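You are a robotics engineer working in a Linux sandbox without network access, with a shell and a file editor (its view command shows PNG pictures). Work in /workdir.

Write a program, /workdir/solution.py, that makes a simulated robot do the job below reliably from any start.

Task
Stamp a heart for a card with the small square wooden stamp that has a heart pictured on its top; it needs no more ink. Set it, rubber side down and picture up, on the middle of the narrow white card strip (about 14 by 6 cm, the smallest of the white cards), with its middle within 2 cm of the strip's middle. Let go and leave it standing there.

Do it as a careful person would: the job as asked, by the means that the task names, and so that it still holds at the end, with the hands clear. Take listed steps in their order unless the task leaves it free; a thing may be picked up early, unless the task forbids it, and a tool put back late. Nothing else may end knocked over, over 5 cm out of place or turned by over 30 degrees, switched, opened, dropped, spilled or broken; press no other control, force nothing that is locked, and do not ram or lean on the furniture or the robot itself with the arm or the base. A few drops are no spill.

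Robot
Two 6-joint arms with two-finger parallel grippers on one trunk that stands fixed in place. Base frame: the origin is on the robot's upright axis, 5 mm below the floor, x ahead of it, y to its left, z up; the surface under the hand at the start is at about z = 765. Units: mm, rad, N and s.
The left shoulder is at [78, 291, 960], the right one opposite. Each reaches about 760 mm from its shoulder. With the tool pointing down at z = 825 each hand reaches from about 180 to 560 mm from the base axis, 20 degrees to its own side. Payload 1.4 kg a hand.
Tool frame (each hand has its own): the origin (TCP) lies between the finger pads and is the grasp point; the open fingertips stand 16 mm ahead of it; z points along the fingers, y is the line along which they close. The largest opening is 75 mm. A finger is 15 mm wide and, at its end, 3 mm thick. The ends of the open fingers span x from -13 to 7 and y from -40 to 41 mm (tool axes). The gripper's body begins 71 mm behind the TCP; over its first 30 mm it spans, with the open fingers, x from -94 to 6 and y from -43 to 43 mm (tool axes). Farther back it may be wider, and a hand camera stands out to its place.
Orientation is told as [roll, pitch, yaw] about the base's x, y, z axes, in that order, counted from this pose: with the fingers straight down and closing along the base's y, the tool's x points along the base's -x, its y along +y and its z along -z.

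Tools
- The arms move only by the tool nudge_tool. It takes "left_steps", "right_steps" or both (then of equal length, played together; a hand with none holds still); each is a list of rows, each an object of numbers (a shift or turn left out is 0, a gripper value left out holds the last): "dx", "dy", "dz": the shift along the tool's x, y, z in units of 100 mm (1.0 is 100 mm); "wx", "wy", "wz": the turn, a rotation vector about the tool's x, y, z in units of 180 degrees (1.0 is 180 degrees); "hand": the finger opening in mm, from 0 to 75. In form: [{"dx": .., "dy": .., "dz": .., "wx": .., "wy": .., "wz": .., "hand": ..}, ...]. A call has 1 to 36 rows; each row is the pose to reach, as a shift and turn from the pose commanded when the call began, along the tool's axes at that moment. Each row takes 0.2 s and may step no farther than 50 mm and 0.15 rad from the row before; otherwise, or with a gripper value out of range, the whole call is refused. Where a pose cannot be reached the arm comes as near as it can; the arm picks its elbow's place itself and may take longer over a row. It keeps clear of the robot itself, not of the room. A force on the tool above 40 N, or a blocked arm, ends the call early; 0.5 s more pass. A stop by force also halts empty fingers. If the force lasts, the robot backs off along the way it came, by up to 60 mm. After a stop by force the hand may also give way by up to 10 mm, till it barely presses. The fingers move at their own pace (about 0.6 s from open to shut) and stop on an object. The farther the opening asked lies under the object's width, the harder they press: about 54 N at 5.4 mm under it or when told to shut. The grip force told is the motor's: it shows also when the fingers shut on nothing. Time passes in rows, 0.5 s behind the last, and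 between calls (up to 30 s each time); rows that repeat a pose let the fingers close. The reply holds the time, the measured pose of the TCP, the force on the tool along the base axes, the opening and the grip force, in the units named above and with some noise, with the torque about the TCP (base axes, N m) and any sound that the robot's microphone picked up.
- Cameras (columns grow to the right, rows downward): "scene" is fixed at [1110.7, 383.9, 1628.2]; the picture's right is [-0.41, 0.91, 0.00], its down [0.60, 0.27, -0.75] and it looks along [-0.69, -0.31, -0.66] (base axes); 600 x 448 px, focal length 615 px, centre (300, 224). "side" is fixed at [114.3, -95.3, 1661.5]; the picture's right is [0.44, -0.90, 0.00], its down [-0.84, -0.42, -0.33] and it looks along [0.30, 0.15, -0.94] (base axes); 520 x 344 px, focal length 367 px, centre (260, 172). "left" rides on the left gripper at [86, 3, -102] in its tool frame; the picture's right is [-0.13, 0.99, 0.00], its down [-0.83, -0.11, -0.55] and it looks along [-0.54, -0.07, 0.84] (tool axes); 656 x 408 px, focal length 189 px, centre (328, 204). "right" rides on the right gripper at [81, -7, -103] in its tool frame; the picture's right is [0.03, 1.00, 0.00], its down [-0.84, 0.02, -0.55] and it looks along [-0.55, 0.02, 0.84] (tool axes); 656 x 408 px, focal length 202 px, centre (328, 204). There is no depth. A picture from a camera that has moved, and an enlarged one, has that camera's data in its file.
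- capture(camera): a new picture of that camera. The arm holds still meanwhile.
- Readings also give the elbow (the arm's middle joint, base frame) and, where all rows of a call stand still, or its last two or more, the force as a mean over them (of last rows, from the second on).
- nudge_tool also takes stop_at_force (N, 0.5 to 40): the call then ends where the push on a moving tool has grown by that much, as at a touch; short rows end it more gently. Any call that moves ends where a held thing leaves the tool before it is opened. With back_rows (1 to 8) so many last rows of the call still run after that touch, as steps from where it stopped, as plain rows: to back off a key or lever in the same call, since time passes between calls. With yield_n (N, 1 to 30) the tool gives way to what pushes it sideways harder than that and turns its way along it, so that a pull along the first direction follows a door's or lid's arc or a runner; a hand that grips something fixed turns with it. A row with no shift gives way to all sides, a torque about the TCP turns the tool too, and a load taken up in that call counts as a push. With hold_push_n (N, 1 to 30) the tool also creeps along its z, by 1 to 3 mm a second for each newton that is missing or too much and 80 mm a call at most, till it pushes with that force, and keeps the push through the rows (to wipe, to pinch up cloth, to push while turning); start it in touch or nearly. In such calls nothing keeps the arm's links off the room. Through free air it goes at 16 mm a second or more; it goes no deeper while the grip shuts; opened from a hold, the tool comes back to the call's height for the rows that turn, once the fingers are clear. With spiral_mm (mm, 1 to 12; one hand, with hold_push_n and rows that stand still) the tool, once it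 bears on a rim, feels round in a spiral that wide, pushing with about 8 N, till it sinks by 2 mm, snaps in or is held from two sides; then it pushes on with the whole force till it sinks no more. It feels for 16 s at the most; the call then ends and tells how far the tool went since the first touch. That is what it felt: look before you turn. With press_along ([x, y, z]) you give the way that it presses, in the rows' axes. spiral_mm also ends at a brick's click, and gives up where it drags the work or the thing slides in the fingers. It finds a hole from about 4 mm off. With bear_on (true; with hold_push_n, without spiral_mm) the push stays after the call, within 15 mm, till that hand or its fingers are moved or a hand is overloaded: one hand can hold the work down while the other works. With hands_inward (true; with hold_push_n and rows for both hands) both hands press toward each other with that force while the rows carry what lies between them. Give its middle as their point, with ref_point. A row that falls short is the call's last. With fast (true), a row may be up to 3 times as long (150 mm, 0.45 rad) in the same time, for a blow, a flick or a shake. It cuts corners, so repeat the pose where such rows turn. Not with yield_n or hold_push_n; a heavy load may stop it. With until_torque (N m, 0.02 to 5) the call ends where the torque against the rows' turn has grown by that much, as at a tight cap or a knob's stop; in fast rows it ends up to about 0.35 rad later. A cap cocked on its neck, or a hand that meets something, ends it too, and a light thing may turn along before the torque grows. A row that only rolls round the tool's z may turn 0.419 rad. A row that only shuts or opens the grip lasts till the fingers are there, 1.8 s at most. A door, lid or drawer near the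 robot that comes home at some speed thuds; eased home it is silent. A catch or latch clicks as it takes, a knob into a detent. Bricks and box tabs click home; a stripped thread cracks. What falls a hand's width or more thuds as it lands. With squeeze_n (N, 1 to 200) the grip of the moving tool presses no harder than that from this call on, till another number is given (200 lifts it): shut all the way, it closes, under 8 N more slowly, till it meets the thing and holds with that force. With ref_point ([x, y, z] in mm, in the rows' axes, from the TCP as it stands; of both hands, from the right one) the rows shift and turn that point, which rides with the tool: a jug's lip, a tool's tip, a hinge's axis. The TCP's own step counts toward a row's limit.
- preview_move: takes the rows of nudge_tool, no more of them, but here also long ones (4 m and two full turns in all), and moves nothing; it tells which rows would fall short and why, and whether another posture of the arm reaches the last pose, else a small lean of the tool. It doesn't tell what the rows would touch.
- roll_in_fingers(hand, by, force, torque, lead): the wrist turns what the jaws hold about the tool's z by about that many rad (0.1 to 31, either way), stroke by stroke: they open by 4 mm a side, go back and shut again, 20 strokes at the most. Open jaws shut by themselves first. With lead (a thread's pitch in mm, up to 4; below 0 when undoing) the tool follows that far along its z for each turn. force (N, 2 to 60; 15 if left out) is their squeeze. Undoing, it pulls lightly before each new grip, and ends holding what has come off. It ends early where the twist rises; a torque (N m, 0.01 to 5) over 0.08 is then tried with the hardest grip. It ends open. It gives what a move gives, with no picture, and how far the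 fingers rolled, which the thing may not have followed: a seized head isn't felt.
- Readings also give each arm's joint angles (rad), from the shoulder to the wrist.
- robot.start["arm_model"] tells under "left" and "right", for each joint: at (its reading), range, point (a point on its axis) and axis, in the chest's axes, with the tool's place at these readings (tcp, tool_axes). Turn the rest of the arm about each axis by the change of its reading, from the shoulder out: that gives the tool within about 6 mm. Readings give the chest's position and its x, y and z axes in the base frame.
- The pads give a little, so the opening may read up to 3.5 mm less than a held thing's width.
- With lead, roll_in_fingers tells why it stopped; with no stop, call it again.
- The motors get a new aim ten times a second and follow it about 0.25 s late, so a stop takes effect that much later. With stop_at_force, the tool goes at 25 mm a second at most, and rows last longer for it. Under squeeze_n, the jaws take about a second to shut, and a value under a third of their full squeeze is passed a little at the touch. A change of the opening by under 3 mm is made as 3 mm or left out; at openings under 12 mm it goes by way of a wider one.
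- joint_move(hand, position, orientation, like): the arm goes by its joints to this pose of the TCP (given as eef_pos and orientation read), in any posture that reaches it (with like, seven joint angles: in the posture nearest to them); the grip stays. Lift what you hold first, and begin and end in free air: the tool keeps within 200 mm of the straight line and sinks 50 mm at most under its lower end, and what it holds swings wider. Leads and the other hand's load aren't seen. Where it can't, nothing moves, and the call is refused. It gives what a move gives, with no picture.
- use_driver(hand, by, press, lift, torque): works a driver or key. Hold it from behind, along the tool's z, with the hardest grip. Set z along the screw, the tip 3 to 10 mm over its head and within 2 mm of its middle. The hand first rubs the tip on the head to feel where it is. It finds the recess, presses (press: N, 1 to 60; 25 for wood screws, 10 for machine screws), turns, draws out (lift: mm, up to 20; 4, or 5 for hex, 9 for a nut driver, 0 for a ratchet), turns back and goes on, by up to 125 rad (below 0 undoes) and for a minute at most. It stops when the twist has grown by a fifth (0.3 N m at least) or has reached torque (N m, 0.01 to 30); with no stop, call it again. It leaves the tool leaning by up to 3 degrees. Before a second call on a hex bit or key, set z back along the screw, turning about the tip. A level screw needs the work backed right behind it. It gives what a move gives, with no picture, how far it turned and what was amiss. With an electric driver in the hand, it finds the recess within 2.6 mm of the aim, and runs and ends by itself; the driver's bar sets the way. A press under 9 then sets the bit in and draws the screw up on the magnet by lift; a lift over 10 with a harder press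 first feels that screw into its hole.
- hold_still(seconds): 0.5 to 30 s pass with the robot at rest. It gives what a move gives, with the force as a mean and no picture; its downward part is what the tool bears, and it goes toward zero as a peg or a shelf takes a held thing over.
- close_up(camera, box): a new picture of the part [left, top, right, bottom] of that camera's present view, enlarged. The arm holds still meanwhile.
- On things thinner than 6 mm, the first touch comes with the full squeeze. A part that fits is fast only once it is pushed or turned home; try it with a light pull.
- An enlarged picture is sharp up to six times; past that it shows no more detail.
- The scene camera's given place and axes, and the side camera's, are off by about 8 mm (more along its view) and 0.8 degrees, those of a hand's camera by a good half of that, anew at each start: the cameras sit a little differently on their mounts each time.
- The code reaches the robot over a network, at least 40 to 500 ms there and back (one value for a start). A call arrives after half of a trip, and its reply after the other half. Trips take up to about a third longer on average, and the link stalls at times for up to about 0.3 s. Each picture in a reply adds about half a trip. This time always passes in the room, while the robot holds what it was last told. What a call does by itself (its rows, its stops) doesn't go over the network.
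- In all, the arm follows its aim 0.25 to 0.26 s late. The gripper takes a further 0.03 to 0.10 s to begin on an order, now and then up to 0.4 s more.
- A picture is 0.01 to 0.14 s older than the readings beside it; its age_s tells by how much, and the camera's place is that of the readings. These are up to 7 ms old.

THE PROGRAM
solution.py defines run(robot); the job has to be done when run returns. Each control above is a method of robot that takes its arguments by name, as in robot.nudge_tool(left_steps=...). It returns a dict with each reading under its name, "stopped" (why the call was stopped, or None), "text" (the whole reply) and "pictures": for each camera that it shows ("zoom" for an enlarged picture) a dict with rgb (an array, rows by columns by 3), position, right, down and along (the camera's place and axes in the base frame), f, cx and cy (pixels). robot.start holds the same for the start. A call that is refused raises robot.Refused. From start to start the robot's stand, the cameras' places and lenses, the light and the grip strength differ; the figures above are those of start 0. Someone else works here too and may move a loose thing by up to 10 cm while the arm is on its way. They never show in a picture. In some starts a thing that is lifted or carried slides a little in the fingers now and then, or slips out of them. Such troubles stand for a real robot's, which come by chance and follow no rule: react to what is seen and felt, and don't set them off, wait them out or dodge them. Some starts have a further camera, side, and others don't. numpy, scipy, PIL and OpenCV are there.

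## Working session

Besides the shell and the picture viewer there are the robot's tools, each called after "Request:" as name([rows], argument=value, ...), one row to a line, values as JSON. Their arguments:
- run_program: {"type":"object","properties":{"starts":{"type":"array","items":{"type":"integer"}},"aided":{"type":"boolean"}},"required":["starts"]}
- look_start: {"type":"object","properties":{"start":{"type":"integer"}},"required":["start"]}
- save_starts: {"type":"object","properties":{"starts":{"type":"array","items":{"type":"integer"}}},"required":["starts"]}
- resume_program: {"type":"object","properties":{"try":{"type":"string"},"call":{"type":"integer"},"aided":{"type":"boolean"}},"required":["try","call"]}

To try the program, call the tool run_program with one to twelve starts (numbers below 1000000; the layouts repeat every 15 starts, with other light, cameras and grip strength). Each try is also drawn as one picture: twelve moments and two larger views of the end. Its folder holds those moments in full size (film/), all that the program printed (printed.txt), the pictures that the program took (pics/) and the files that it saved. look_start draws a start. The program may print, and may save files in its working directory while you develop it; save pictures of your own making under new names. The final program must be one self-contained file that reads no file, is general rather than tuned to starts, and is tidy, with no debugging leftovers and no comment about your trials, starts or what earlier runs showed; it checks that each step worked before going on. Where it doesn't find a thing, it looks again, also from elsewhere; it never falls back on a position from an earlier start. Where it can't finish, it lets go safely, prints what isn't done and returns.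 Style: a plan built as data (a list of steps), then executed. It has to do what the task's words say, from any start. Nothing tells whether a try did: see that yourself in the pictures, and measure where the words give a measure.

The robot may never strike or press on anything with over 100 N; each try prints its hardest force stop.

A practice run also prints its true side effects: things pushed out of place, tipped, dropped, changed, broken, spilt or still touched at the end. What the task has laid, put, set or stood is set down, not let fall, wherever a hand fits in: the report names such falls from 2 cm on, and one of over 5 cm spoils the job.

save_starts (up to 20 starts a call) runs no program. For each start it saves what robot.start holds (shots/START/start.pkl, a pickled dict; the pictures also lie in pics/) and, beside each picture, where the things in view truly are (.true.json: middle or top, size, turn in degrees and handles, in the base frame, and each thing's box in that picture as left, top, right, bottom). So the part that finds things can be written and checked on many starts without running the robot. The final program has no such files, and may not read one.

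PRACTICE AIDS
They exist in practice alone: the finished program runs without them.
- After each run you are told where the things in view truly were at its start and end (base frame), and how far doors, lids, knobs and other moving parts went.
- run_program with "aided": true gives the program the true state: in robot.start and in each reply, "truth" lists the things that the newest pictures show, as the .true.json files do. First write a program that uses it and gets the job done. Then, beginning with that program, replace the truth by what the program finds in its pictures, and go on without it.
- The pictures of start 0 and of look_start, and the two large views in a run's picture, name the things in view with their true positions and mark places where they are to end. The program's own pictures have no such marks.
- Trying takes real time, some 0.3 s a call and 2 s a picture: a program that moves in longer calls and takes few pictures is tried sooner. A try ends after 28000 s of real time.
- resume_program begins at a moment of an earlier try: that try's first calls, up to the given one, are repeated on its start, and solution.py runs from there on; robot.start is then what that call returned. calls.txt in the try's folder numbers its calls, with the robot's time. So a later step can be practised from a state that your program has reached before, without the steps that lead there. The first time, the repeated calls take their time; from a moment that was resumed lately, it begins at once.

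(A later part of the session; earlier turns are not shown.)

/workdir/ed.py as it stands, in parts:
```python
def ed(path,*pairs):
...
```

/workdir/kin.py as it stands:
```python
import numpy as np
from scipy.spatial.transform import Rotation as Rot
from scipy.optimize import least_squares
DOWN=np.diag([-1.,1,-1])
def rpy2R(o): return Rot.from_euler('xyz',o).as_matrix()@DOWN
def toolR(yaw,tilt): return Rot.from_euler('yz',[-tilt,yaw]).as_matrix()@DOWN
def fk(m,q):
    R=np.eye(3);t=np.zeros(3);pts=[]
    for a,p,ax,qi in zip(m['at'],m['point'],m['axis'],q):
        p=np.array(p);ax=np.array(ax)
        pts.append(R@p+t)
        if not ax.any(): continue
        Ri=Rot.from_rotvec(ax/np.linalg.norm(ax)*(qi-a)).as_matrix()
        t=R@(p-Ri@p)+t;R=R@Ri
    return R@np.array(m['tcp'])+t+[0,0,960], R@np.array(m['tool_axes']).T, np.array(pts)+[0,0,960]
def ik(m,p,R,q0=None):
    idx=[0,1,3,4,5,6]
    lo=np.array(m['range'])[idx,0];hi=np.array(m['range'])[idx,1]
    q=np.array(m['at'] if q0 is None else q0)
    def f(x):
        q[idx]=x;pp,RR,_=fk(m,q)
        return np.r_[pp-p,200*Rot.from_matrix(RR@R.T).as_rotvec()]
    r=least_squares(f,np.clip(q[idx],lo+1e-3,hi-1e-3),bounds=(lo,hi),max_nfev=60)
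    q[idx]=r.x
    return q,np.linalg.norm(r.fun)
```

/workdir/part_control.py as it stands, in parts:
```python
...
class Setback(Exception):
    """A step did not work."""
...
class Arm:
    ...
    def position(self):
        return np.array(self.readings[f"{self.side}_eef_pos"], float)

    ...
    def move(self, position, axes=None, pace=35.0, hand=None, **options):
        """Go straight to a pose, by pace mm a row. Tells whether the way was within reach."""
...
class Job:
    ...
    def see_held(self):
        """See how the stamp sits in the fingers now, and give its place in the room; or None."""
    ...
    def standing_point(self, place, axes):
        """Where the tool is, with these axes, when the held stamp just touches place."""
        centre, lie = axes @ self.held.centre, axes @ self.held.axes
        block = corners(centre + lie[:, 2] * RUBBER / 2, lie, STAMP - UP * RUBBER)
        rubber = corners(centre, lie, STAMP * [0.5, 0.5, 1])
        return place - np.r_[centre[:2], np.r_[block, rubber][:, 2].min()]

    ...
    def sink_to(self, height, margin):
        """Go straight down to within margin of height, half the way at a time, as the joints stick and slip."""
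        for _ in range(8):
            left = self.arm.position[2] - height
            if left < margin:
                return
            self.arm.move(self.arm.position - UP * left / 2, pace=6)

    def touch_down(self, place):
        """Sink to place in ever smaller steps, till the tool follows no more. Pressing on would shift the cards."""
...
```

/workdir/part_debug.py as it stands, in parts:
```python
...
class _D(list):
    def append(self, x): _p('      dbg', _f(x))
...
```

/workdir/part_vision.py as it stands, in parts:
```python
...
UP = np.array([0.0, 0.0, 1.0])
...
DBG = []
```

```bash
cd /workdir && cat part_control.py
```

```text
# ---------------------------------------------------------------- the arms

class Setback(Exception):
    """A step did not work."""


def tool_axes(yaw, tilt):
    """Fingers leaning from straight down toward the heading yaw, and closing level."""
    return Rotation.from_euler("yz", [-tilt, yaw]).as_matrix() @ POINTING_DOWN


def enlarge(robot, camera, view, points):
    """A close picture of the part of view that holds these points."""
    pixels = view.project(points)
    low = np.clip(pixels.min(0), 0, view.size - 30)
    high = np.clip(pixels.max(0), low + 30, view.size)
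    return View(robot.close_up(camera=camera, box=[int(edge) for edge in (*low, *high)])["pictures"]["zoom"])


class Arm:
    """One arm with its camera. Places that it sees are right in relation to its own fingers."""

    def __init__(self, robot, side, readings):
        self.robot, self.side, self.readings = robot, side, readings
        self.shoulder = np.array(robot.start["arm_model"][side]["point"][0])
        self.commanded = self.read_axes
        self.mount = View(robot.start["pictures"][side]).shift(self.read_axes.T, self.position, np.zeros(3))
        self.lean = np.zeros(3)

    @property
    def position(self):
        return np.array(self.readings[f"{self.side}_eef_pos"], float)

    @property
    def gap(self):
        return self.readings[f"{self.side}_finger_gap"]

    @property
    def read_axes(self):
        return Rotation.from_euler("xyz", self.readings[f"{self.side}_orientation"]).as_matrix() @ POINTING_DOWN

    @property
    def axes(self):
        """The tool's true axes: the error of the reading swings round with the arm."""
        return turn(turn(UP * self.bearing(self.position)) @ self.lean) @ self.read_axes

    def bearing(self, point):
        return heading(point - self.shoulder)

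    def to_tool(self, thing):
        return thing._replace(centre=(thing.centre - self.position) @ self.axes, axes=self.axes.T @ thing.axes)

    def from_tool(self, thing):
        return thing._replace(centre=self.position + self.axes @ thing.centre, axes=self.axes @ thing.axes)

    def fingertips(self, back=0.0):
        """Both tips, or the points that far back along the fingers."""
        x, y, z = FINGERTIP
        return self.position + np.array([[x, sign * (y + self.gap / 2), z - back] for sign in (1, -1)]) @ self.axes.T

    def row(self, position, axes, share=1.0):
        shift = (position - self.position) @ self.commanded * share / 100
        swing = Rotation.from_matrix(self.axes.T @ axes).as_rotvec() * share / np.pi
        return dict(zip(("dx", "dy", "dz", "wx", "wy", "wz"), map(float, (*shift, *swing))))

    def can_reach(self, positions, axes):
        reply = self.robot.preview_move(**{f"{self.side}_steps": [self.row(at, axes) for at in positions]})
        return "fall short" not in reply["text"]

    def move(self, position, axes=None, pace=35.0, hand=None, **options):
        """Go straight to a pose, by pace mm a row. Tells whether the way was within reach."""
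        axes = self.axes if axes is None else axes
        swing = self.axes.T @ axes
        count = int(max(np.linalg.norm(position - self.position) / pace, Rotation.from_matrix(swing).magnitude() / 0.11)) + 1
        rows = [self.row(position, axes, (k + 1) / count) for k in range(count)]
        if hand is not None:
            rows = [dict(row, hand=hand) for row in rows]
        reply = self.robot.nudge_tool(**{f"{self.side}_steps": rows}, **options)
        self.readings.update(reply)
        whole = not reply["stopped"] and "out of reach" not in reply["text"]
        self.commanded = self.commanded @ swing if whole else self.read_axes
        if reply["stopped"]:
            raise Setback(f"the move was stopped: {reply['stopped']}")
        return whole

    def rise_to(self, height, pace=20.0):
        """Go straight up. The soft joints take up the first of it, so see that it has got there."""
        for _ in range(4):
            if self.position[2] > height - 4:
                return
            self.move(self.position + UP * (height - self.position[2]), pace=pace)

    def park(self):
        self.move(np.array([270.0, 1.2 * self.shoulder[1], DESK + 230]), tool_axes(0, 0))

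    def posed(self, view):
        view.origin, view.axes = self.mount.origin, self.mount.axes
        return view.shift(self.axes, np.zeros(3), self.position)

    def look(self, points=None, level=False):
        """A picture, enlarged to these points if there are any; with level, it also corrects the tool's axes."""
        if points is None:
            view = View(self.robot.capture(camera=self.side)["pictures"][self.side])
        else:
            view = enlarge(self.robot, self.side, self.posed(copy(self.mount)), points)
        correction = levelling(view) if level else None
        if correction is not None:
            self.lean = turn(-UP * self.bearing(self.position)) @ Rotation.from_matrix(correction).as_rotvec()
        return self.posed(view)

    def go_over(self, place, height, back=-30.0):
        """Hold the tool height above place and at least back short of it, with the camera on it."""
        distance, yaw = apart(place, self.shoulder), self.bearing(place)
        back = max(back, min(distance - 430, 90), distance - 620)
        tilt = max(0.0, min(back / 200, 0.45), (distance - back - 425) / 250)
        self.move(place - back * ahead(yaw) + UP * height, tool_axes(yaw, tilt))

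    def mount_error(self, white):
        """How far off the camera's given place on the hand is, by the fingertips seen against a white place."""
        axes = tool_axes(self.bearing(white), np.clip((apart(white, self.shoulder) - 500) / 450, 0.1, 0.5))
        sight = axes @ (FINGERTIP * [1, 0, 1] - self.mount.origin)
        self.move(white + sight * 85 / sight[2] - axes[:, 2] * FINGERTIP[2], axes)
        tips, roots = self.fingertips(), self.fingertips(back=20)
        view = self.look(np.r_[corners(tips[0], axes, 24), corners(tips[1], axes, 24)])
        pixels = find_fingertips(view, tips, roots)
        if pixels is None:
            return None
        across = [np.eye(3) - np.outer(ray, ray) for ray in view.rays(pixels)]
        error = np.linalg.solve(sum(across), sum(part @ (tip - view.origin) for part, tip in zip(across, tips)))
        DBG.append(("tips", error @ self.axes))
        return error @ self.axes if np.linalg.norm(error) < 22 else None


# ---------------------------------------------------------------- the job

TILTS = np.radians(np.arange(35, 54, 2))    # leans of the fingers: more reaches farther, but lowers the camera
CAMERA_HEIGHT = 24.0                # the least that the camera keeps over the stamp's foot
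TIP_HEIGHT = 7.5                    # of the gripping fingertips over the stamp's foot
TIP_AHEAD = 5.0                     # and how far they reach past its middle
APPROACH_GAP = 60.0                 # between the fingers as they come down
SQUEEZE = 50.0
MOST_SLANT = 0.4                    # a stamp set down at up to this slant settles on its rubber
HOVER = 28.0                        # of the carried stamp over the strip
SINK_DRIFT = 4.0                    # the soft joints carry the tool outward by this as it sinks
CLEAR_MATCH = 0.7                   # score from which a sighting of the strip is beyond doubt
GOOD_ENOUGH = 16.0                  # between the stamp's middle and the strip's


class Job:
    """The steps of the job, and what has been seen so far."""

    def __init__(self, robot):
        readings = dict(robot.start)
        self.robot = robot
        self.arms = [Arm(robot, side, readings) for side in ("left", "right")]
        self.arm = None         # the arm that does the work
        self.sighted = set()    # arms whose fingertips have been sighted
        self.strip = None
        self.stamp = None       # where it was last seen standing
        self.held = None        # how it sits in the fingers, in the tool's frame
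        self.grasp_yaw = None   # heading of the fingers when they took it
        self.misses = 0         # approaches since the last one that got around the stamp

    # -------- helpers

    def choose_arm(self, place):
        """Work with the arm nearer to place and put the other aside. Tells whether that is a change."""
        arm, other = sorted(self.arms, key=lambda arm: apart(place, arm.shoulder) - 25 * (arm is self.arm))
        if arm is self.arm:
            return False
        other.park()
        self.arm = arm
        return True

    def grips(self):
        return STAMP[:2].min() - 6 < self.arm.gap < STAMP[:2].max() + 4

    def safe_tilts(self):
        camera = self.arm.mount.origin - FINGERTIP
        return [tilt for tilt in TILTS if tilt == TILTS[0] or TIP_HEIGHT + tool_axes(0, tilt)[2] @ camera > CAMERA_HEIGHT]

    def needed_tilt(self):
        """The least lean with which the fingers get over the strip with some reach to spare."""
        yaw = self.arm.bearing(self.strip.centre)
        beyond = self.strip.centre + 12 * ahead(yaw) + UP * (HOVER + STAMP[2])
        tilts = self.safe_tilts()
        return next((tilt for tilt in tilts if self.arm.can_reach([beyond], tool_axes(yaw, tilt))), tilts[-1])

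    def see_strip(self, near, reach, yaw=None):
        """The best match with the strip around near, if it lies about as high as the desk; or None."""
        view = self.arm.look(circle(near, reach - 15), level=True)
        stamp = self.arm.from_tool(self.held) if self.held else self.stamp
        if stamp:
            view.hide(corners(stamp.centre, stamp.axes, STAMP + 10))
        strip = find_strip(view, near, reach, yaw)
        return strip if strip and strip.score > 0.4 and abs(strip.centre[2] - DESK) < 35 else None

    def see_strip_again(self, strip):
        """A fair match will do where the strip was seen before; anywhere else it has to be a clear one."""
        for reach, yaw in ((125, heading(strip.axes[:, 0])), (190, None)):
            found = self.see_strip(strip.centre, reach, yaw)
            if found and abs(found.centre[2] - strip.centre[2]) < 18:
                if found.score > CLEAR_MATCH or apart(found.centre, strip.centre) < 18:
                    return found
        return None

    def see_block(self, guess, reach, turns):
        view = self.arm.look(corners(guess.centre, guess.axes, STAMP + 2 * reach))
        return fit_block(view, guess, reach, turns)

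    def see_held(self):
        """See how the stamp sits in the fingers now, and give its place in the room; or None."""
        if not self.grips():
            raise Setback("the stamp has left the fingers")
        guess = self.arm.from_tool(self.held)
        pivots = [self.arm.axes[:, 1] * angle for angle in np.linspace(-0.6, 0.6, 17)]
        stamp = self.see_block(guess, 12, pivots) or self.see_block(guess, 20, pivots)
        if stamp:
            self.held = self.arm.to_tool(stamp)
        return stamp

    def grasp_point(self, axes, height=0.0):
        """Where the tool grips the stamp, or is that high on its way there."""
        forward = ahead(heading(axes[:, 2]))
        tips = self.stamp.centre + UP * (TIP_HEIGHT - STAMP[2] / 2) + TIP_AHEAD * forward
        return tips - axes @ (FINGERTIP * [1, 0, 1]) + height * (UP - forward / 4)

    def grasp_yaws(self, tilt):
        """The headings from which the fingers can take the stamp squarely, the handiest first."""
        def feasible(yaw):
            axes = tool_axes(yaw, tilt)
            return self.arm.can_reach([self.grasp_point(axes, 80), self.grasp_point(axes) - [12, 0, 12]], axes)

        yaws = heading(self.stamp.axes[:, 0]) + np.arange(4) * np.pi / 2
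        awkwardness = np.abs(wrap(yaws - self.arm.bearing(self.stamp.centre)))
        return list(filter(feasible, yaws[np.argsort(awkwardness)[:3]]))

    def standing_point(self, place, axes):
        """Where the tool is, with these axes, when the held stamp just touches place."""
        centre, lie = axes @ self.held.centre, axes @ self.held.axes
        block = corners(centre + lie[:, 2] * RUBBER / 2, lie, STAMP - UP * RUBBER)
        rubber = corners(centre, lie, STAMP * [0.5, 0.5, 1])
        return place - np.r_[centre[:2], np.r_[block, rubber][:, 2].min()]

    def aim(self):
        return self.strip.centre - SINK_DRIFT * ahead(self.arm.bearing(self.strip.centre))

    def level_tilt(self):
        """The lean of the fingers that holds the stamp level."""
        up = self.held.axes[:, 2]
        return np.arctan2(-up[0], -up[2])

    def hover_pose(self):
        """A pose that holds the stamp over the strip's middle, as level and as square with it as the arm allows."""
        most = self.safe_tilts()[-1]
        least = np.clip(self.level_tilt(), 0.3, most)
        bearing = self.arm.bearing(self.strip.centre)
        squared = bearing + wrap(heading(self.strip.axes[:, 0]) - bearing, np.pi / 2)
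        options = [(squared, least, 0, 25)] + [(bearing, tilt, 0, 12) for tilt in np.arange(least, most, 0.035)]
        for yaw, tilt, short, spare in options + [(bearing, most, 0, 4), (bearing, most, 5, 2)]:
            axes = tool_axes(yaw, tilt)
            position = self.standing_point(self.aim(), axes) + UP * HOVER - short * ahead(bearing)
            if abs(tilt - self.level_tilt()) < MOST_SLANT and self.arm.can_reach([position + spare * ahead(bearing)], axes):
                return position, axes
        raise Setback("the strip is out of reach with this grip")

    def sink_to(self, height, margin):
        """Go straight down to within margin of height, half the way at a time, as the joints stick and slip."""
        for _ in range(8):
            left = self.arm.position[2] - height
            if left < margin:
                return
            self.arm.move(self.arm.position - UP * left / 2, pace=6)

    def touch_down(self, place):
        """Sink to place in ever smaller steps, till the tool follows no more. Pressing on would shift the cards."""
        arm, stuck = self.arm, 0.0

        def height():
            return arm.position[2] - self.standing_point(place, arm.axes)[2]

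        self.sink_to(arm.position[2] - height(), 12)
        self.see_held()
        DBG.append(("floor", self.standing_point(place, arm.axes)))
        for _ in range(20):
            before, step = arm.position, np.clip(height() / 2 + 1, 2, 5)
            arm.move(before - UP * step, pace=3)
            sunk = before[2] - arm.position[2]
            stuck = stuck + step - sunk if sunk < step / 2 else 0.0
            if stuck and height() > 1:
                self.see_held()
            if stuck > (0 if height() <= 1 else 8):
                return
        raise Setback("the stamp met no surface")

    def clear_hand(self):
        """Leave the hand open and up in free air; a stamp still in it is first put back where it stood."""
        arm = self.arm
        if arm is None:
            return
        if self.held and self.grips():
            axes = tool_axes(self.grasp_yaw, np.clip(self.level_tilt(), 0, self.safe_tilts()[-1]))
            place = self.stamp.centre - UP * STAMP[2] / 2
            target = self.standing_point(place, axes)
            if apart(target, arm.position) > 10:
                arm.rise_to(target[2] + 15)
                arm.move(target + UP * 20, axes, pace=20)
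            self.touch_down(place)
        elif self.held:
            self.stamp = self.arm.from_tool(self.held)
        self.held = None
        if arm.gap < OPEN - 3:
            arm.move(arm.position, hand=OPEN)
        arm.rise_to(DESK + 110)

    # -------- steps

    def locate_strip(self):
        """Look closely at each white place on the desk, from one vantage after another."""
        middle = np.array([560.0, 0.0, DESK])
        views = [arm.look(level=True) for arm in self.arms]
        places = [place for view in views for place in white_places(view, middle, 400)[:1]]
        first = self.strip.centre if self.strip else np.mean(places or [middle], axis=0)
        for vantage in (first, middle + [0, 200, 0], middle - [0, 200, 0]):
            self.choose_arm(vantage)
            self.arm.go_over(vantage, 170, back=90)
            for place in [vantage] + white_places(self.arm.look(level=True), vantage, 300):
                if apart(place, vantage) > 60:
                    self.arm.go_over(place, 170, back=90)
                rough = self.see_strip(place, 190)
                if not rough or rough.score < 0.5:
                    continue
                self.choose_arm(rough.centre)
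                self.arm.go_over(rough.centre, 130, back=90)
                strip = self.see_strip(rough.centre, 130, heading(rough.axes[:, 0]))
                if strip and strip.score > CLEAR_MATCH - 0.15 * (apart(strip.centre, rough.centre) < 10):
                    self.strip = strip
                    return
        raise Setback("the narrow white strip is nowhere to be seen")

    def sight_fingertips(self):
        """Correct the camera's place on the hand, once two sightings against different backgrounds agree."""
        arm, errors = self.arm, []
        if arm in self.sighted:
            return
        for shift in product((-70, -20, 30), (30, -30, -90), (0,)):
            error = arm.mount_error(self.strip.centre + shift)
            if error is None:
                continue
            if any(np.linalg.norm(error - earlier) < 2 for earlier in errors):
                arm.mount.origin = arm.mount.origin + error
                self.strip = self.strip._replace(centre=self.strip.centre + arm.axes @ error)
                self.sighted.add(arm)
                return
            errors.append(error)
        raise Setback("the fingertips do not show against the paper")

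    def locate_stamp(self):
        """Pick out what may be the heart in a wide picture, and make sure of it from close above."""
        arm, top = self.arm, self.strip.centre[2] + STAMP[2] + 5
        vantages = [(380, 0), (380, 180), (380, -180), (550, 100), (550, -100)]
        if self.stamp:
            vantages.insert(0, self.stamp.centre[:2])
        for vantage in vantages:
            vantage = np.r_[vantage, top]
            arm.go_over(vantage, 150, back=20)
            for place in heart_places(arm.look(level=True), vantage, 220):
                rough = find_heart(arm.look(circle(place, 60)), place)
                if not rough:
                    continue
                place = rough.centre + UP * STAMP[2] / 2
                arm.go_over(np.r_[place[:2], top], 100, back=0)
                view = arm.look(circle(place, 60))
                stamp = find_heart(view, place)
                if stamp and fit_block(view, stamp, 3, [np.zeros(3)]):
                    self.stamp = stamp
                    return
        raise Setback("no stamp with a heart on top is to be seen")

    def reach_for_stamp(self):
        """Come down around the stamp, leaning as the fingers must lean later to reach the strip."""
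        arm, tilt = self.arm, self.needed_tilt()
        yaws = self.grasp_yaws(tilt)[:2]
        if not yaws:
            raise Setback("the stamp is out of reach")
        yaw = yaws[self.misses % len(yaws)]
        self.misses += 1
        arm.move(self.grasp_point(tool_axes(yaw, tilt), 80), tool_axes(yaw, tilt), hand=APPROACH_GAP)
        for height in (45, 12, 1, 0, 0, 0, 0):
            yaw += wrap(heading(self.stamp.axes[:, 0]) - yaw, np.pi / 2)
            axes, before = tool_axes(yaw, tilt), arm.position
            goal = self.grasp_point(axes, height)
            arm.move(goal, axes, pace=12)
            if arm.position[2] > goal[2] + 4 and abs(arm.position[2] - before[2]) < 1.2:
                arm.move(2 * arm.position - goal)
                raise Setback("something beside the stamp is in the way")
            stamp = self.see_block(self.stamp, 18 if height > 20 else 10, [UP * angle for angle in (0, -0.08, 0.08)])
            if not stamp:
                raise Setback("the stamp is no longer where it was")
            self.stamp = stamp._replace(axes=turn(UP * heading(stamp.axes[:, 0])))
            error = np.abs((self.grasp_point(axes) - arm.position) @ turn(UP * yaw))
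            if (error < (4, 3, 2)).all():
                break
        if (error > (7, 6, 4)).any():
            raise Setback("the fingers did not get around the stamp")
        self.grasp_yaw, self.misses = yaw, 0

    def grip_and_lift(self):
        arm = self.arm
        arm.move(arm.position, hand=0, squeeze_n=SQUEEZE)
        if not self.grips():
            raise Setback(f"the fingers shut to {arm.gap} mm, which is not the stamp's width")
        self.held = arm.to_tool(self.stamp)
        lift = max(12, self.strip.centre[2] + HOVER - (self.stamp.centre[2] - STAMP[2] / 2))
        arm.rise_to(arm.position[2] + lift, pace=8)
        if not self.grips():
            raise Setback("the stamp did not come along")

    def carry_to_strip(self):
        """Carry the stamp low over the desk, and steer it over the strip's middle by sight."""
        self.arm.move(*self.hover_pose(), pace=20)
        for near_enough in (7, 7, 8, 9, 10, 12):
            strip = self.see_strip_again(self.strip)
            if not strip:
                raise Setback("the strip is no longer where it was")
            self.strip = strip
            stamp = self.see_held()
            if not stamp:
                raise Setback("the stamp does not show squarely between the fingers")
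            if apart(stamp.centre, self.aim()) < near_enough and stamp.axes[2, 2] > np.cos(MOST_SLANT):
                return
            position, axes = self.hover_pose()
            position[2] = max(position[2] - 10, self.arm.position[2])    # the arm sags where a joint turns back
            self.arm.move(position, axes, pace=20)
        raise Setback("the stamp did not come to rest over the strip's middle")

    def set_down(self):
        self.touch_down(self.strip.centre)
        if not self.grips():
            raise Setback("the stamp has left the fingers")

    def let_go(self):
        self.stamp, self.held = self.arm.from_tool(self.held), None
        self.clear_hand()
        if self.arm.gap < OPEN - 5:
            raise Setback("the fingers did not open")

    def inspect(self):
        """From clear above, measure that the stamp stands level on the strip's middle."""
        for height, back in ((130, 90), (100, 40), (170, 120)):
            self.arm.go_over(self.strip.centre, height, back)
            stamp = self.see_block(self.stamp, 16, [UP * angle for angle in (0, -0.1, 0.1)])
            strip = stamp and self.see_strip_again(self.strip)
            if strip:
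                self.stamp, self.strip = stamp, strip
                eye = self.arm.posed(copy(self.arm.mount)).origin
                sight = stamp.centre - eye
                off = apart(eye + sight * (strip.centre[2] + STAMP[2] / 2 - eye[2]) / sight[2], strip.centre)
                if off > GOOD_ENOUGH or stamp.axes[2, 2] < np.cos(0.2):
                    raise Setback(f"the stamp leans or stands off the middle (by {off:.0f} mm)")
                print(f"The stamp stands {off:.1f} mm from the middle of the strip.")
                return
        raise Setback("stamp and strip are not to be seen together")


Step = namedtuple("Step", "name action otherwise")

PLAN = [
    Step("find the strip", Job.locate_strip, otherwise="find the strip"),
    Step("sight the fingertips", Job.sight_fingertips, otherwise="find the strip"),
    Step("find the stamp", Job.locate_stamp, otherwise="find the strip"),
    Step("reach for the stamp", Job.reach_for_stamp, otherwise="find the stamp"),
    Step("grip and lift it", Job.grip_and_lift, otherwise="find the stamp"),
    Step("carry it over the strip", Job.carry_to_strip, otherwise="find the strip"),
    Step("set it down", Job.set_down, otherwise="find the strip"),
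    Step("let go and draw back", Job.let_go, otherwise="find the strip"),
    Step("see that it stands on the middle", Job.inspect, otherwise="find the strip"),
]
MOST_SETBACKS = 6


def run(robot):
    job, names = Job(robot), [step.name for step in PLAN]
    index = setbacks = 0
    while index < len(PLAN):
        step = PLAN[index]
        try:
            step.action(job)
            index += 1
        except (Setback, robot.Refused) as trouble:
            print(f"Could not {step.name}: {trouble}")
            try:
                job.clear_hand()
            except (Setback, robot.Refused) as trouble:
                print(f"Could not clear the hand: {trouble}")
            setbacks += 1
            if setbacks > MOST_SETBACKS:
                print("Not done: " + "; ".join(names[index:]) + ".")
                return
            index = names.index(step.otherwise)
```

```bash
cd /workdir && cat build.sh part_debug.py rehearse.py st.py lg.sh ed.py off.py t3.py; ls; ls runs
```

```text
#!/bin/bash
# dev: with logging; final: without
cd /workdir
if [ "$1" = final ]; then cat part_vision.py part_control.py | grep -v DBG > solution.py
else cat part_vision.py part_control.py part_debug.py $2 > solution.py; fi
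python3 -c "import solution"


import pickle as _pickle, builtins as _b
np.set_printoptions(precision=1, suppress=True, linewidth=200)
_out = []
def _p(*a): _b.print(*a, file=_out[0], flush=True)
def print(*a): _b.print(*a); _p('##', *a)
def _f(x):
    if isinstance(x, Found): return f"{x.centre} {np.degrees(Rotation.from_matrix(x.axes).as_euler('zxy'))} {x.score:.2f}"
    if isinstance(x, (tuple, list)): return '(' + ', '.join(_f(y) for y in x) + ')'
    if isinstance(x, (float, np.floating)): return f"{x:.2f}"
    return str(x)
class _D(list):
    def append(self, x): _p('      dbg', _f(x))
DBG = _D()
_calls = []
def _wrap(name):
    fn = globals()[name]
    def g(*a):
        import copy as c
        keep = [dict(vars(c.deepcopy(x))) if isinstance(x, View) else tuple(x) if isinstance(x, Found) else x for x in a]
        r = fn(*a); _calls.append((name, keep))
        _p('   ', len(_calls) - 1, name, _f(np.degrees(Rotation.from_matrix(r).as_rotvec()) if name == 'levelling' and r is not None else r)); return r
    globals()[name] = g
for _n in ['levelling', 'white_places', 'find_strip', 'heart_places', 'find_heart', 'fit_block', 'find_fingertips']: _wrap(_n)
class _R:
    def __init__(s, r): s.r = r; s.start = r.start; s.Refused = r.Refused; s.n = 0
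    def __getattr__(s, k):
        def g(**kw):
            r = getattr(s.r, k)(**kw); s.n += 1
            if k == 'nudge_tool':
                h = 'left' if 'left_steps' in kw else 'right'; row = kw[h + '_steps'][-1]
                tr = r.get('truth') or []; tr = tr['things'] if isinstance(tr, dict) else tr
                T = {x['name']: x for x in tr}; a = T.get('wooden heart stamp', {}); b = T.get('white card strip', {})
                _p(' c%d' % s.n, r['t'], h[0], 'd%.1f' % (100 * np.linalg.norm([row.get(q, 0) for q in ('dx', 'dy', 'dz')])), r[h + '_eef_pos'], 'F', r[h + '_wrist_force'], r[h + '_finger_gap'], r['stopped'] or '', [v for q, v in r.items() if 'reach' in q or 'sound' in q] or '', *(('|', a.get('centre'), a.get('tilt'), a.get('foot_top_z', [0])[0], b.get('centre')) if T else ()))
            if k == 'preview_move': _p('  preview', r['text'][:100].replace('\n', ' / '))
            return r
        return g
_run = run
def _announce(st):
    def g(job): _p('STEP', st.name); return st.action(job)
    return st._replace(action=g)
PLAN = [_announce(s) for s in PLAN]
def run(robot):
    cv2.setNumThreads(1); _out[:] = [open('out.txt', 'w')]; _calls.clear()
    try: _run(_R(robot))
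    finally: _pickle.dump(_calls, open('calls.pkl', 'wb'))

# rehearsal: first stand the stamp somewhere else, then run the plan from there
def _misplace(job):
    arm = job.arm; tr = job.robot.start['truth']; tr = tr['things'] if isinstance(tr, dict) else tr
    T = {x['name']: x for x in tr}; key = int(round(T['white card strip']['centre'][1]))
    case = min(_CASES, key=lambda k: abs(k - key)); share, side, dz, dyaw = _CASES[case]
    a, b = job.stamp.centre, job.strip.centre
    place = a + share * (b - a) + [0, side, 0]; place[2] = b[2] + dz
    axes = tool_axes(job.grasp_yaw + share * (arm.bearing(b) - job.grasp_yaw) + dyaw, job.level_tilt())
    arm.move(job.standing_point(place, axes) + UP * 32, axes, pace=20)
    job.touch_down(place); job.let_go()
    job.stamp = job.stamp._replace(centre=job.stamp.centre + [10, 5, 25])
    print('misplaced', _CASES[case])
PLAN = [_announce(Step('pre ' + s.name, s.action, 'pre ' + s.otherwise)) for s in PLAN[:5]] + [Step('misplace', _misplace, 'find the strip')] + PLAN
_CASES = {63: (0.26, -15, -5, 0), 194: (0.5, 0, -2, 0), 129: (0.45, 0, -3, 0.5), 4: (0.55, 0, -2, 0), 29: (1.0, 0, 0, 0), 146: (0.88, 0, -1, -0.5)}
import re,sys,numpy as np
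num=lambda s:[float(x) for x in re.findall(r'-?\d+\.?\d*',s)]
for d in sys.argv[1:]:
    step='';cl=[];ss=[];fb=[];hs=[];tips=0;floor=None;last=None;reach=0;tilt=None;msg=[];oor=0;lev=[]
    for l in open(d+'/out.txt'):
        if l.startswith('STEP'): step=l[5:10]
        m=re.match(r' c\d+ \S+ (\w) d\S+ (\[.*?\])',l)
        if m:
            oor+='row ' in l and 'short by' in l
            T=num(l.split('|')[1]) if '|' in l else None
            if step=='carry': cl.append(int(T[4]-T[7]) if T and len(T)>7 else '-')
            if step=='reach': reach+=1
            if step=='set i': last=num(m[2]); tilt=T and T[3]; side=m[1]
        if 'find_strip' in l: ss.append(l.split()[-1].replace('0.','.'))
        if 'fit_block' in l: fb.append(0 if 'None' in l else float(l.split()[-1]))
        if 'find_heart' in l: hs.append(l.split()[-1].replace('0.','.'))
        if 'levelling' in l: lev.append(None if 'None' in l else num(l)[1:3])
        if 'find_fingertips' in l: tips+=1
        if 'floor' in l: floor=num(l)[2]
        if l.startswith('##'): msg.append(l[3:].strip().replace('The stamp stands','').replace('from the middle of the strip.','')[:70])
    print(d[5:],last and side,'clear',cl,'strip',' '.join(ss),'blk',min(fb or [0]),'heart',' '.join(hs),'tips',tips,'reach',reach,'dz',last and floor and round(last[2]-floor,1),'tilt',tilt,'oor',oor,'nolev',lev.count(None),msg)
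#!/bin/bash
# lg.sh run from-pattern to-pattern : compact log
sed -n "/$2/,/$3/p" runs/$1/out.txt | grep -v "levelling\|dbg [0-9(]*[0-9]\|every row" | sed 's/F \[[^]]*\]//; s/\.0\b//g; s/,//g; s/  */ /g; s/left hand would fall short: row 1 (row 1: the arm is//' | cut -c1-${4:-125}
def ed(path,*pairs):
    s=open(path).read()
    for a,b in zip(pairs[::2],pairs[1::2]):
        if isinstance(a,tuple):
            i=s.index(a[0]); j=s.index(a[1],i+1) if a[1] else len(s); s=s[:i]+b+s[j:]
        else:
            assert s.count(a)==1,(s.count(a),a); s=s.replace(a,b)
    open(path,'w').write(s)
import part_vision as pv
from part_vision import *
from t2 import drawstamp, drawstrip, mont
import pickle, glob
def load(run):
    out=[]
    for name,args in pickle.load(open(f'runs/{run}/calls.pkl','rb')):
        a=[]
        for x in args:
            if isinstance(x,dict): v=View.__new__(View); v.__dict__.update(x); x=v
            elif isinstance(x,tuple): x=Found(*x)
            a.append(x)
        out.append((name,a))
    return out
def f(x): return x and f"{x.centre} {np.degrees(Rotation.from_matrix(x.axes).as_euler('zxy'))} {x.score:.2f}"
import sys,time,os
os.environ['OMP_NUM_THREADS']='1'
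from off import *
from multiprocessing import Pool
cv2.setNumThreads(1)
def one(x):
    r,i,a=x; t=time.time(); s=find_strip(*a)
    return r,i,s,(pv.DBG[-1] if pv.DBG else None),time.time()-t,drawstrip(a[0],s),a[1]
if __name__=='__main__':
    J=[]
    for spec in sys.argv[1:]:
        r,_,idx=spec.partition(':'); L=load(r)
        ks=[k for k,(n,a) in enumerate(L) if n=='find_strip']
        ks=[int(k) for k in idx.split(',')] if idx else ks[:5]
        J+=[(r,k,L[k][1]) for k in ks]
    R=Pool(4).map(one,J)
    for r,i,s,d,t,im,near in R: print(r,i,f(s),np.round(np.array(d)*100),near,round(t,1))
    mont([x[5] for x in R],'m.png',min(5,len(R)),max(380,min(650,1900//len(R))),[f'{x[0]}:{x[1]}' for x in R])
build.sh
ed.py
g1.py
kin.py
lg.sh
m.png
m_left0.png
m_left1.png
m_scene0.png
m_scene1.png
m_side0.png
m_side1.png
mont.py
off.py
part_control.py
part_debug.py
part_vision.py
pics
rehearse.py
runs
shots
sm.sh
solution.py
st.py
start0
t1.py
t2.py
t3.py
t4.py
t5.py
tt.py
v1.py
002_start0
003_start1
003_start2
003_start3
003_start4
003_start5
003_start6
003_start7
003_start9
004_start0
004_start6
004_start9
005_start0
005_start10
005_start11
005_start6
005_start8
006_start11
006_start12
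006_start13
006_start14
006_start6
006_start8
007_start101
007_start102
007_start103
007_start104
007_start105
007_start106
007_start107
007_start108
007_start109
007_start110
008_start102
008_start105
008_start106
008_start108
008_start109
008_start110
008_start111
008_start114
009_start120
009_start121
009_start125
009_start126
009_start129
009_start131
```

```bash
cd /workdir && for r in 008_start102 008_start105 008_start110 008_start114; do echo == $r; grep -v "levelling\|dbg [0-9]" runs/$r/out.txt | sed -n '/STEP set it/,/STEP see that/p' | sed 's/\.0\b//g; s/,//g; s/  */ /g' | cut -c1-150; done
```

```text
== 008_start102
STEP set it down
 c40 52.7 l d10.2 [593.8 30.8 810.2] F [1.7 -2 0.7] 31.9 | [588 35 796] 0 785 [593 32 765]
 c41 53.9 l d9.2 [594.5 30.9 804.8] F [-0.6 -0.1 0.7] 31.9 | [589 35 791] 0 779 [593 32 765]
 c42 55.1 l d6.5 [594.3 30.7 799.3] F [0.7 -0.4 2.4] 31.9 | [589 35 785] 0 774 [593 32 765]
 26 fit_block [598.3 29.5 791. ] [-4.9 -0.1 -0.5] 0.97
 dbg (floor [597.8 28.6 791.7])
 c44 57.7 l d4.8 [593.7 31.2 792.8] F [-9.3 4.7 1.6] 31.9 | [588 35 779] 0 768 [593 32 765]
 c45 58.8 l d2 [593.7 30.9 790.6] F [-2.7 1 2] 31.9 | [588 35 777] 0 765 [593 32 765]
 c46 59.8 l d2 [594.1 30.7 790.5] F [-2.8 0.3 1.8] 31.9 | [589 35 777] 0 765 [594 32 765]
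STEP let go and draw back
 c47 61.1 l d0 [594.9 31.1 788.4] F [-4.6 3.2 1.4] 74.9 | [588 36 777] 0 765 [593 33 765]
 c48 63 l d86.6 [590.5 33.4 854.5] F [-0.1 0.3 -2.2] 74.9 | [588 36 777] 0 765 [593 33 765]
 c49 64.3 l d20.5 [592.3 32.7 880.9] F [-0.6 0.2 -2.3] 74.9 | [588 36 777] 0 765 [593 33 765]
STEP see that it stands on the middle
== 008_start105
STEP set it down
 c41 46.6 l d13.7 [604.5 71 806.1] F [0.9 -0.6 1.8] 32.4 | [596 69 800] 1 789 [599 63 770]
 c42 47.8 l d9.1 [603.9 71.7 796.4] F [0.6 -1.5 2.1] 32.4 | [595 70 790] 1 779 [599 63 770]
 26 fit_block [607.5 69.9 785.9] [-21.9 0.4 -0.5] 0.94
 dbg (floor [607.4 64.7 787.9])
 c44 49.9 l d5 [604 71.5 790.7] F [-0.2 -0.6 0.8] 32.4 | [595 70 785] 1 773 [599 63 770]
 c45 50.8 l d2.4 [603.7 71.2 787.1] F [2.1 -2 0.4] 32.4 | [595 70 781] 1 769 [600 63 770]
 c46 51.7 l d2 [604.1 71.1 787.1] F [-2.4 0.7 1.6] 32.4 | [596 69 781] 1 769 [600 63 770]
STEP let go and draw back
 c47 53 l d0 [604.5 71.2 786.4] F [-1.1 1 1.8] 74.5 | [595 70 781] 0 770 [600 63 770]
 c48 54.8 l d88.6 [600 72.9 855.1] F [-10 4 -3.1] 74.5 | [595 70 781] 0 770 [600 63 770]
 c49 55.8 l d19.9 [604.5 69.9 895.4] F [-12.5 4.1 -1.4] 74.5 | [595 70 781] 0 770 [600 63 770]
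STEP see that it stands on the middle
== 008_start110
STEP set it down
 c37 40.7 l d20.3 [648.7 127.8 801] F [0.4 0.7 2.3] 34 | [642 133 795] 4 782 [640 129 758]
 c38 41.9 l d12.3 [648.7 128 789.3] F [-0.6 -0.3 3] 34 | [642 133 783] 4 770 [640 129 758]
 c39 42.9 l d6.5 [648.3 127.4 781.3] F [-8.9 2.6 2.1] 34 | [641 133 775] 4 762 [640 129 758]
 23 fit_block [650. 126.7 771.5] [-105.2 1.8 -2.9] 0.99
 dbg (floor [646. 123.1 776.4])
 c41 44.8 l d3.5 [648.9 128.2 778.2] F [-7.1 1.8 2.3] 34 | [641 133 772] 4 759 [640 129 758]
 c42 45.6 l d2 [649 127.9 776.6] F [-0.2 0 2.7] 34 | [641 133 770] 4 757 [640 129 758]
 c43 46.4 l d2 [649.8 127.7 776] F [0.4 0.2 1.7] 34 | [642 133 770] 4 757 [641 129 758]
 c44 47.3 l d2 [650.5 127.7 775.9] F [2 -1.5 3.7] 34 | [643 133 770] 4 757 [641 129 758]
STEP let go and draw back
 c45 48.5 l d0 [649.4 127 772.3] F [-8.5 2.9 1] 75.1 | [644 132 770] 0 758 [640 129 758]
 c46 50.4 l d102.7 [646.2 126.1 861.3] F [-1.2 -0.1 -2.4] 75.1 | [644 133 770] 0 758 [640 129 758]
 c47 51.2 l d13.7 [648.3 124.9 889.7] F [-8.9 1.4 -0.5] 75.1 | [644 133 770] 0 758 [640 129 758]
STEP see that it stands on the middle
== 008_start114
STEP set it down
 c46 39.8 l d10.6 [622.8 8 787.5] F [-5.6 2.8 0] 32.4 | [614 9 781] 1 769 [617 4 755]
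 c47 40.8 l d6.8 [624.7 7.5 782.7] F [5.7 -3.1 0.1] 32.4 | [616 8 776] 1 764 [617 4 755]
 26 fit_block [627.3 6.2 773.8] [-28.5 0.5 0.2] 0.93
 dbg (floor [625.4 1.6 773.7])
 c49 42.9 l d5 [624.8 7.2 777] F [-12.7 4.9 2.6] 32.4 | [616 8 770] 0 759 [617 4 755]
 c50 43.6 l d2.6 [624.2 6.2 773.6] F [1.7 -0.5 0.8] 32.4 | [616 8 767] 1 755 [617 4 755]
 c51 44.4 l d2 [625 6.8 773] F [-5.9 3.4 0.8] 32.4 | [616 8 766] 0 755 [617 4 755]
 c52 45.4 l d2 [625.6 5.3 772.8] F [-9.6 5.8 2.7] 32.4 | [618 7 766] 0 755 [618 3 755]
STEP let go and draw back
 c53 46.5 l d0 [626.2 5.6 768.7] F [4.8 -1.4 0.8] 74.9 | [618 7 767] 0 755 [619 3 755]
 c54 48.3 l d106.3 [624.6 8.7 868.3] F [-4 2.5 0.3] 74.9 ['row 6 (row 6: the arm is stretched; short by 8 mm and 0 rad)'] | [618 7 767] 0 755 [619 3 7
 c55 49.1 l d6.7 [623.2 10.3 872.4] F [-1.3 -0.8 -0.8] 74.9 | [618 7 767] 0 755 [619 3 755]
STEP see that it stands on the middle
```

```bash
cd /workdir && for r in 009_start131 009_start121; do echo == $r; grep -v "levelling\|dbg [0-9]" runs/$r/out.txt | sed -n '/STEP pre grip/,/misplaced/p' | sed 's/\.0\b//g; s/,//g; s/  */ /g' | cut -c1-150; done;  r=009_start121; grep -v "levelling\|dbg [0-9]" runs/$r/out.txt | sed -n '/STEP set it/,/STEP see that/p' | sed 's/\.0\b//g; s/,//g; s/  */ /g' | cut -c1-150
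```

```text
== 009_start131
STEP pre grip and lift it
STEP grip and lift it
 c31 40.7 l d0 [324.1 -61.9 801.4] F [1.3 -1 1.4] 32.1 | [326 -60 792] 1 780 [610 29 767]
 c32 41.9 l d12 [321.5 -58.7 801.9] F [0.7 0 -2] 32.1 | [323 -57 792] 1 780 [610 29 767]
 c33 43.1 l d11.5 [320 -57.2 811.9] F [1 -0.2 -3] 32.1 | [322 -55 802] 1 790 [610 29 767]
 c34 47 l d302.7 [611.3 20.1 828] F [-15.2 7 -0.5] 32.1 | [606 18 820] 2 808 [610 29 767]
 c35 48.6 l d23.5 [613.4 19.1 808.6] F [5.3 -3 0.9] 32.1 | [607 17 800] 2 787 [610 29 767]
 c36 49.9 l d13.8 [613.6 19.2 794.4] F [0.1 -1.2 1.8] 32.1 | [608 17 786] 2 773 [610 29 767]
 c37 51.2 l d6.7 [614.5 19.2 787.2] F [-8.7 3.2 3.3] 32.1 | [609 17 779] 2 767 [611 28 767]
 20 fit_block [619.7 16.3 780. ] [-27.3 -0.3 -1.6] 0.94
 dbg (floor [610.4 29. 781.1])
 c39 53.6 l d4 [615.5 18.9 787.2] F [-7 2.5 2.4] 32.1 | [610 17 779] 2 766 [610 27 767]
 21 fit_block [620.6 16.1 780. ] [-27. -0.3 -1.9] 0.94
 c41 55.8 l d4 [618.1 17.5 787.4] F [0 0 3.1] 32.1 | [612 16 779] 3 766 [603 20 767]
 22 fit_block [623.4 14.5 780.2] [-27. -0.6 -2.3] 0.95
 c43 58.1 l d0 [618.5 18.1 783.9] F [-8.6 5.3 3.3] 75 | [615 16 779] 0 767 [594 18 768]
 c44 59.9 l d91.1 [610.5 21.8 847.2] F [-7.9 4.2 -2.1] 75 | [611 18 779] 0 767 [591 23 768]
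 c45 61 l d27.8 [613.2 20.1 890.3] F [-1.3 1.4 0.3] 75 | [611 18 779] 0 767 [591 23 768]
## misplaced (1 0 0 0)
== 009_start121
STEP pre grip and lift it
STEP grip and lift it
 c29 35.4 l d0 [301 43 806.7] F [-0.7 0.6 1.7] 32.2 | [300 50 798] 0 787 [558 194 774]
 c30 36.5 l d12 [295.8 47.2 810.5] F [0 -0.1 -4] 32.2 | [294 54 801] 1 790 [558 194 774]
 c31 37.7 l d8.2 [297 46.6 818.7] F [0.9 1 -2.2] 32.2 | [295 54 810] 1 798 [558 194 774]
 c32 40.1 l d152.8 [431.3 114.1 828.5] F [-1 1 2.2] 32.2 | [425 118 821] 1 809 [558 194 774]
 c33 41.7 l d20.3 [436.7 111.7 811.7] F [0.8 -0.2 1.8] 32.2 | [431 116 804] 1 792 [558 194 774]
 c34 42.8 l d11.9 [435.9 111.7 798.9] F [1.1 -0.1 1.9] 32.2 | [430 116 791] 1 779 [558 194 774]
 20 fit_block [437.8 109. 789.5] [-50.3 -0.2 -1.3] 0.97
 dbg (floor [432. 117.7 788.2])
 c36 45 l d5 [435.8 111.8 792.4] F [-0.5 0.1 3.4] 32.2 | [430 116 785] 1 773 [558 194 774]
 c37 46.2 l d3.1 [437 112.1 791.1] F [0.4 0.4 1.5] 32.2 | [431 116 784] 2 772 [558 194 774]
 21 fit_block [439.1 109. 781.6] [-50.6 -0.5 -1.3] 0.95
 c39 48.2 l d2.4 [438.5 111.2 790.8] F [-0.7 -0.2 2] 32.2 | [433 115 784] 2 772 [559 194 774]
 22 fit_block [440.7 108. 781.3] [-50.6 -0.7 -1.7] 0.94
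 c41 50.3 l d2.2 [438.9 111.3 790.7] F [0.5 -0.6 5.2] 32.2 | [433 115 784] 2 771 [560 197 774]
 23 fit_block [441. 108.2 781.3] [-50.5 -0.7 -1.8] 0.95
 c43 52.4 l d2.2 [439 111.2 790.5] F [-3.5 0.9 5.9] 32.2 | [433 115 784] 2 771 [561 201 774]
 24 fit_block [441.1 108.1 781.1] [-50.5 -0.7 -1.8] 0.95
 c45 55.5 l d0 [438.8 110 791.4] F [0.9 -0.1 0.4] 75 | [433 114 784] 0 772 [561 202 774]
 c46 57.3 l d83.6 [431.8 113.6 856] F [-1.8 0 -2.7] 75 | [433 114 784] 0 772 [561 202 774]
 c47 58.2 l d19 [431.3 113.4 874.9] F [-0.5 -0.3 -3.3] 75 | [433 114 784] 0 772 [561 202 774]
## misplaced (0.5 0 -2 0)
STEP set it down
 c84 102.3 l d16.7 [570.8 206.5 818.1] F [0.3 -0.2 1.6] 32.2 | [559 204 808] 1 797 [560 202 774]
 c85 103.5 l d10.8 [571.1 206.2 807.5] F [0.4 0.4 2.1] 32.2 | [560 204 798] 1 786 [560 202 774]
 50 fit_block [570.6 205.6 795.6] [ 3.8 0.1 -1. ] 0.97
 dbg (floor [571.5 204.2 796.3])
 c87 105.8 l d5 [569.8 206.5 802.1] F [-2 -0.2 2.2] 32.2 | [559 204 792] 1 781 [560 202 774]
 c88 106.9 l d3.9 [570 206.5 796.1] F [-2.6 0.9 1.9] 32.2 | [559 204 787] 1 775 [560 202 774]
 c89 107.9 l d2 [570.9 206.3 795.5] F [-0.2 -0.8 1.1] 32.2 | [559 204 786] 1 774 [560 202 774]
STEP let go and draw back
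 c90 109.2 l d0 [571.2 206 795.4] F [-0.3 0.3 1.5] 74.8 | [560 204 785] 0 774 [560 202 774]
 c91 110.8 l d79.6 [566 207.8 859.5] F [-0.4 -0.6 -1.4] 74.8 | [560 204 785] 0 774 [560 202 774]
 c92 111.8 l d15.5 [566.2 206.9 874.3] F [-2.1 0.6 -2.2] 74.8 | [560 204 785] 0 774 [560 202 774]
STEP see that it stands on the middle
```

```bash
cd /workdir && python3 - <<'E'
from ed import ed
ed('part_control.py',
('    def touch_down(self, place):','    def clear_hand'),
'''    def touch_down(self, place):
        """Sink to place in ever smaller steps, till the tool follows no more. Pressing on would shift the cards."""
        arm, stuck = self.arm, 0.0
        self.sink_to(self.standing_point(place, arm.axes)[2], 15)
        self.see_held()
        floor = self.standing_point(place, arm.axes)[2]
        DBG.append(("floor", self.standing_point(place, arm.axes)))
        for _ in range(20):
            before = arm.position
            step = np.clip((before[2] - floor + 1) / 2, 2, 4)
            arm.move(before - UP * step, pace=3)
            sunk = before[2] - arm.position[2]
            stuck = stuck + step - sunk if sunk < step / 2 else 0.0
            if stuck > np.interp(arm.position[2] - floor, (1, 12), (0, 6)):
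                return
        raise Setback("the stamp met no surface")

''')
E
cat t2.py | head -40; for r in 120 121 125 126 129 131; do echo == $r; grep "^##\|^STEP\|find_heart\|heart_places" runs/009_start$r/out.txt | sed -n '/misplaced/,$p' | head -14 | cut -c1-140; done
```

```text
from t1 import *
from kin import rpy2R
def drawstamp(v,s,crop=True):
    im=v.rgb.copy()
    if s:
        P,_=block_outline((v.origin-s.centre)@s.axes)
        for p in v.project(s.centre+P@s.axes.T): cv2.circle(im,tuple(np.int32(np.round(p))),1,(255,0,0),-1)
        if crop:
            k=v.f/((s.centre-v.origin)@v.axes[:,2])
            im=cv2.getRectSubPix(im,(int(80*k),int(56*k)),tuple(v.project(s.centre)))
    return im
if __name__=='__main__':
  for i in ['003_start%d'%k for k in [1,2,3,4,5,6,7,9]]:
    L=pickle.load(open(f'runs/{i}/log.pkl','rb')); E=np.eye(3); held=None
    for t,r in L:
        if 'left_eef_pos' in r: tcp=np.array(r['left_eef_pos']);RT=rpy2R(r['left_orientation']);gap=r['left_finger_gap']
        if t=='start': st=np.array([x for x in (r['truth']['things'] if isinstance(r['truth'],dict) else r['truth']) if x['name']=='wooden heart stamp'][0]['centre'])
        if t in('start','survey'):
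            v=View(r['pictures']['left']); E=levelling(v); v.shift(E,tcp,tcp)
            print(i,t,np.array(heart_places(v,np.array([450,0,800.]),350))[:,:2].ravel(),st[:2],'white',np.array(white_places(v,np.array([550,0,765.]),400))[:,:2].ravel())
        if 'zoom' in r['pictures']:
            v=View(r['pictures']['zoom']).shift(E,tcp,tcp); t0=time.time(); st=np.array(r['T']['wooden heart stamp']['centre'])
            if t=='stamp0': s=find_heart(v,st+UP*11)
            elif t in('stamp1','stamp2'):
                s=fit_block(v,last,15,[UP*a for a in(-.07,0,.07)])
                if s: held=Found(RT.T@(s.centre-tcp),RT.T@s.axes,0)
            elif t in('held','over','down') and gap>20:
                s=fit_block(v,Found(RT@held.centre+tcp,RT@held.axes,0),12,[RT[:,1]*a for a in(-.15,0,.15)])
            elif t=='end': s=find_heart(v,np.array(r['T']['white card strip']['centre'])+UP*23)
            else: continue
            last=s or last
            print('  ',t,s and s.centre-st,s and np.degrees(Rotation.from_matrix(s.axes).as_euler('zxy')),round(DBG[-1],2),round(time.time()-t0,1), s and (E@RT).T@(s.centre-tcp))
            if t!='stamp0': ims.append(drawstamp(v,s));lab.append(i[-1]+t)
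  mont(ims,'m.png',7,220,lab)
== 120
## misplaced (0.26, -15, -5, 0)
STEP find the strip
STEP sight the fingertips
STEP find the stamp
    34 heart_places ([395.  -15.3 792.4], [ 576.5 -235.8  792.4], [441.5 190.2 792.4], [273.5  17.7 792.4])
    35 find_heart [395.3 -15.2 782.2] [-77.6   0.    0. ] 0.96
    36 find_heart [394.5 -15.6 781.6] [-77.8   0.    0. ] 0.96
STEP reach for the stamp
## Could not reach for the stamp: the stamp is no longer where it was
STEP find the stamp
    40 heart_places ([367.5  54.9 792.4], [444.  188.4 792.4], [273.   17.4 792.4], [265.5 -24.6 792.4])
    41 find_heart [370.6  54.1 771.3] [-51.8   0.    0. ] 0.98
    42 find_heart [370.8  55.6 773. ] [-51.4   0.    0. ] 0.98
STEP reach for the stamp
== 121
## misplaced (0.5, 0, -2, 0)
STEP find the strip
STEP sight the fingertips
STEP find the stamp
    36 heart_places ([436.1 111.6 798.6], [640.1  56.1 798.6], [343.1  86.1 798.6], [349.1  42.6 798.6])
    37 find_heart [440.4 108.6 777.7] [-48.7   0.    0. ] 0.98
    38 find_heart [438.7 109.  778.2] [-48.6   0.    0. ] 0.98
STEP reach for the stamp
STEP grip and lift it
STEP carry it over the strip
STEP set it down
STEP let go and draw back
STEP see that it stands on the middle
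## The stamp stands 1.8 mm from the middle of the strip.
== 125
## misplaced (0.45, 0, -3, 0.5)
STEP find the strip
STEP sight the fingertips
STEP find the stamp
    37 heart_places ([501.8  63.3 781.3], [695.3  -7.2 781.3], [491.3  87.3 781.3], [648.8  90.3 781.3])
    38 find_heart [507.1  59.1 760.1] [-72.   0.   0.] 0.94
    39 find_heart None
    40 find_heart None
    41 find_heart None
    42 find_heart None
    44 heart_places ([527.   61.5 781.3], [345.5  46.5 781.3], [345.5   7.5 781.3], [ 380.  -139.5  781.3])
    45 find_heart [511.8  63.8 786.9] [-72.   0.   0.] 0.95
    46 find_heart None
    47 find_heart None
== 126
## misplaced (0.88, 0, -1, -0.5)
STEP find the strip
STEP sight the fingertips
STEP find the stamp
    36 heart_places ([543.3 137.7 798.9], [648.3  28.2 798.9], [541.8 173.7 798.9], [513.3 140.7 798.9])
    37 find_heart None
    38 find_heart None
    39 find_heart None
    40 find_heart None
    42 heart_places ([ 575.  -172.5  798.9], [ 522.5 -187.5  798.9], [525.5 156.  798.9], [528.5 121.5 798.9])
    43 find_heart None
    44 find_heart None
    45 find_heart None
    46 find_heart None
== 129
## misplaced (0.55, 0, -2, 0)
STEP find the strip
STEP sight the fingertips
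STEP find the stamp
    38 heart_places ([497.  -27.7 781.6], [704.  159.8 781.6], [ 668.  -158.2  781.6], [581.  120.8 781.6])
    39 find_heart [501.6 -23.3 763.4] [-124.7    0.     0. ] 0.97
    40 find_heart [501.1 -22.4 764.5] [-124.8    0.     0. ] 0.94
STEP reach for the stamp
STEP grip and lift it
STEP carry it over the strip
STEP set it down
STEP let go and draw back
STEP see that it stands on the middle
## The stamp stands 4.6 mm from the middle of the strip.
== 131
## misplaced (1.0, 0, 0, 0)
STEP find the strip
## Could not find the strip: the narrow white strip is nowhere to be seen
STEP find the strip
STEP sight the fingertips
STEP find the stamp
    98 heart_places ([ 651.4 -120.   797.2], [571.9  27.  797.2], [595.9  39.  797.2], [691.9 189.  797.2])
    99 find_heart None
    100 find_heart [619.3  15.7 776. ] [-33.9   0.    0. ] 0.89
    101 find_heart None
    102 find_heart [620.4  14.9 775. ] [-34.6   0.    0. ] 0.91
    103 find_heart [619.7  15.8 775.6] [-34.4   0.    0. ] 0.92
STEP reach for the stamp
STEP grip and lift it
```

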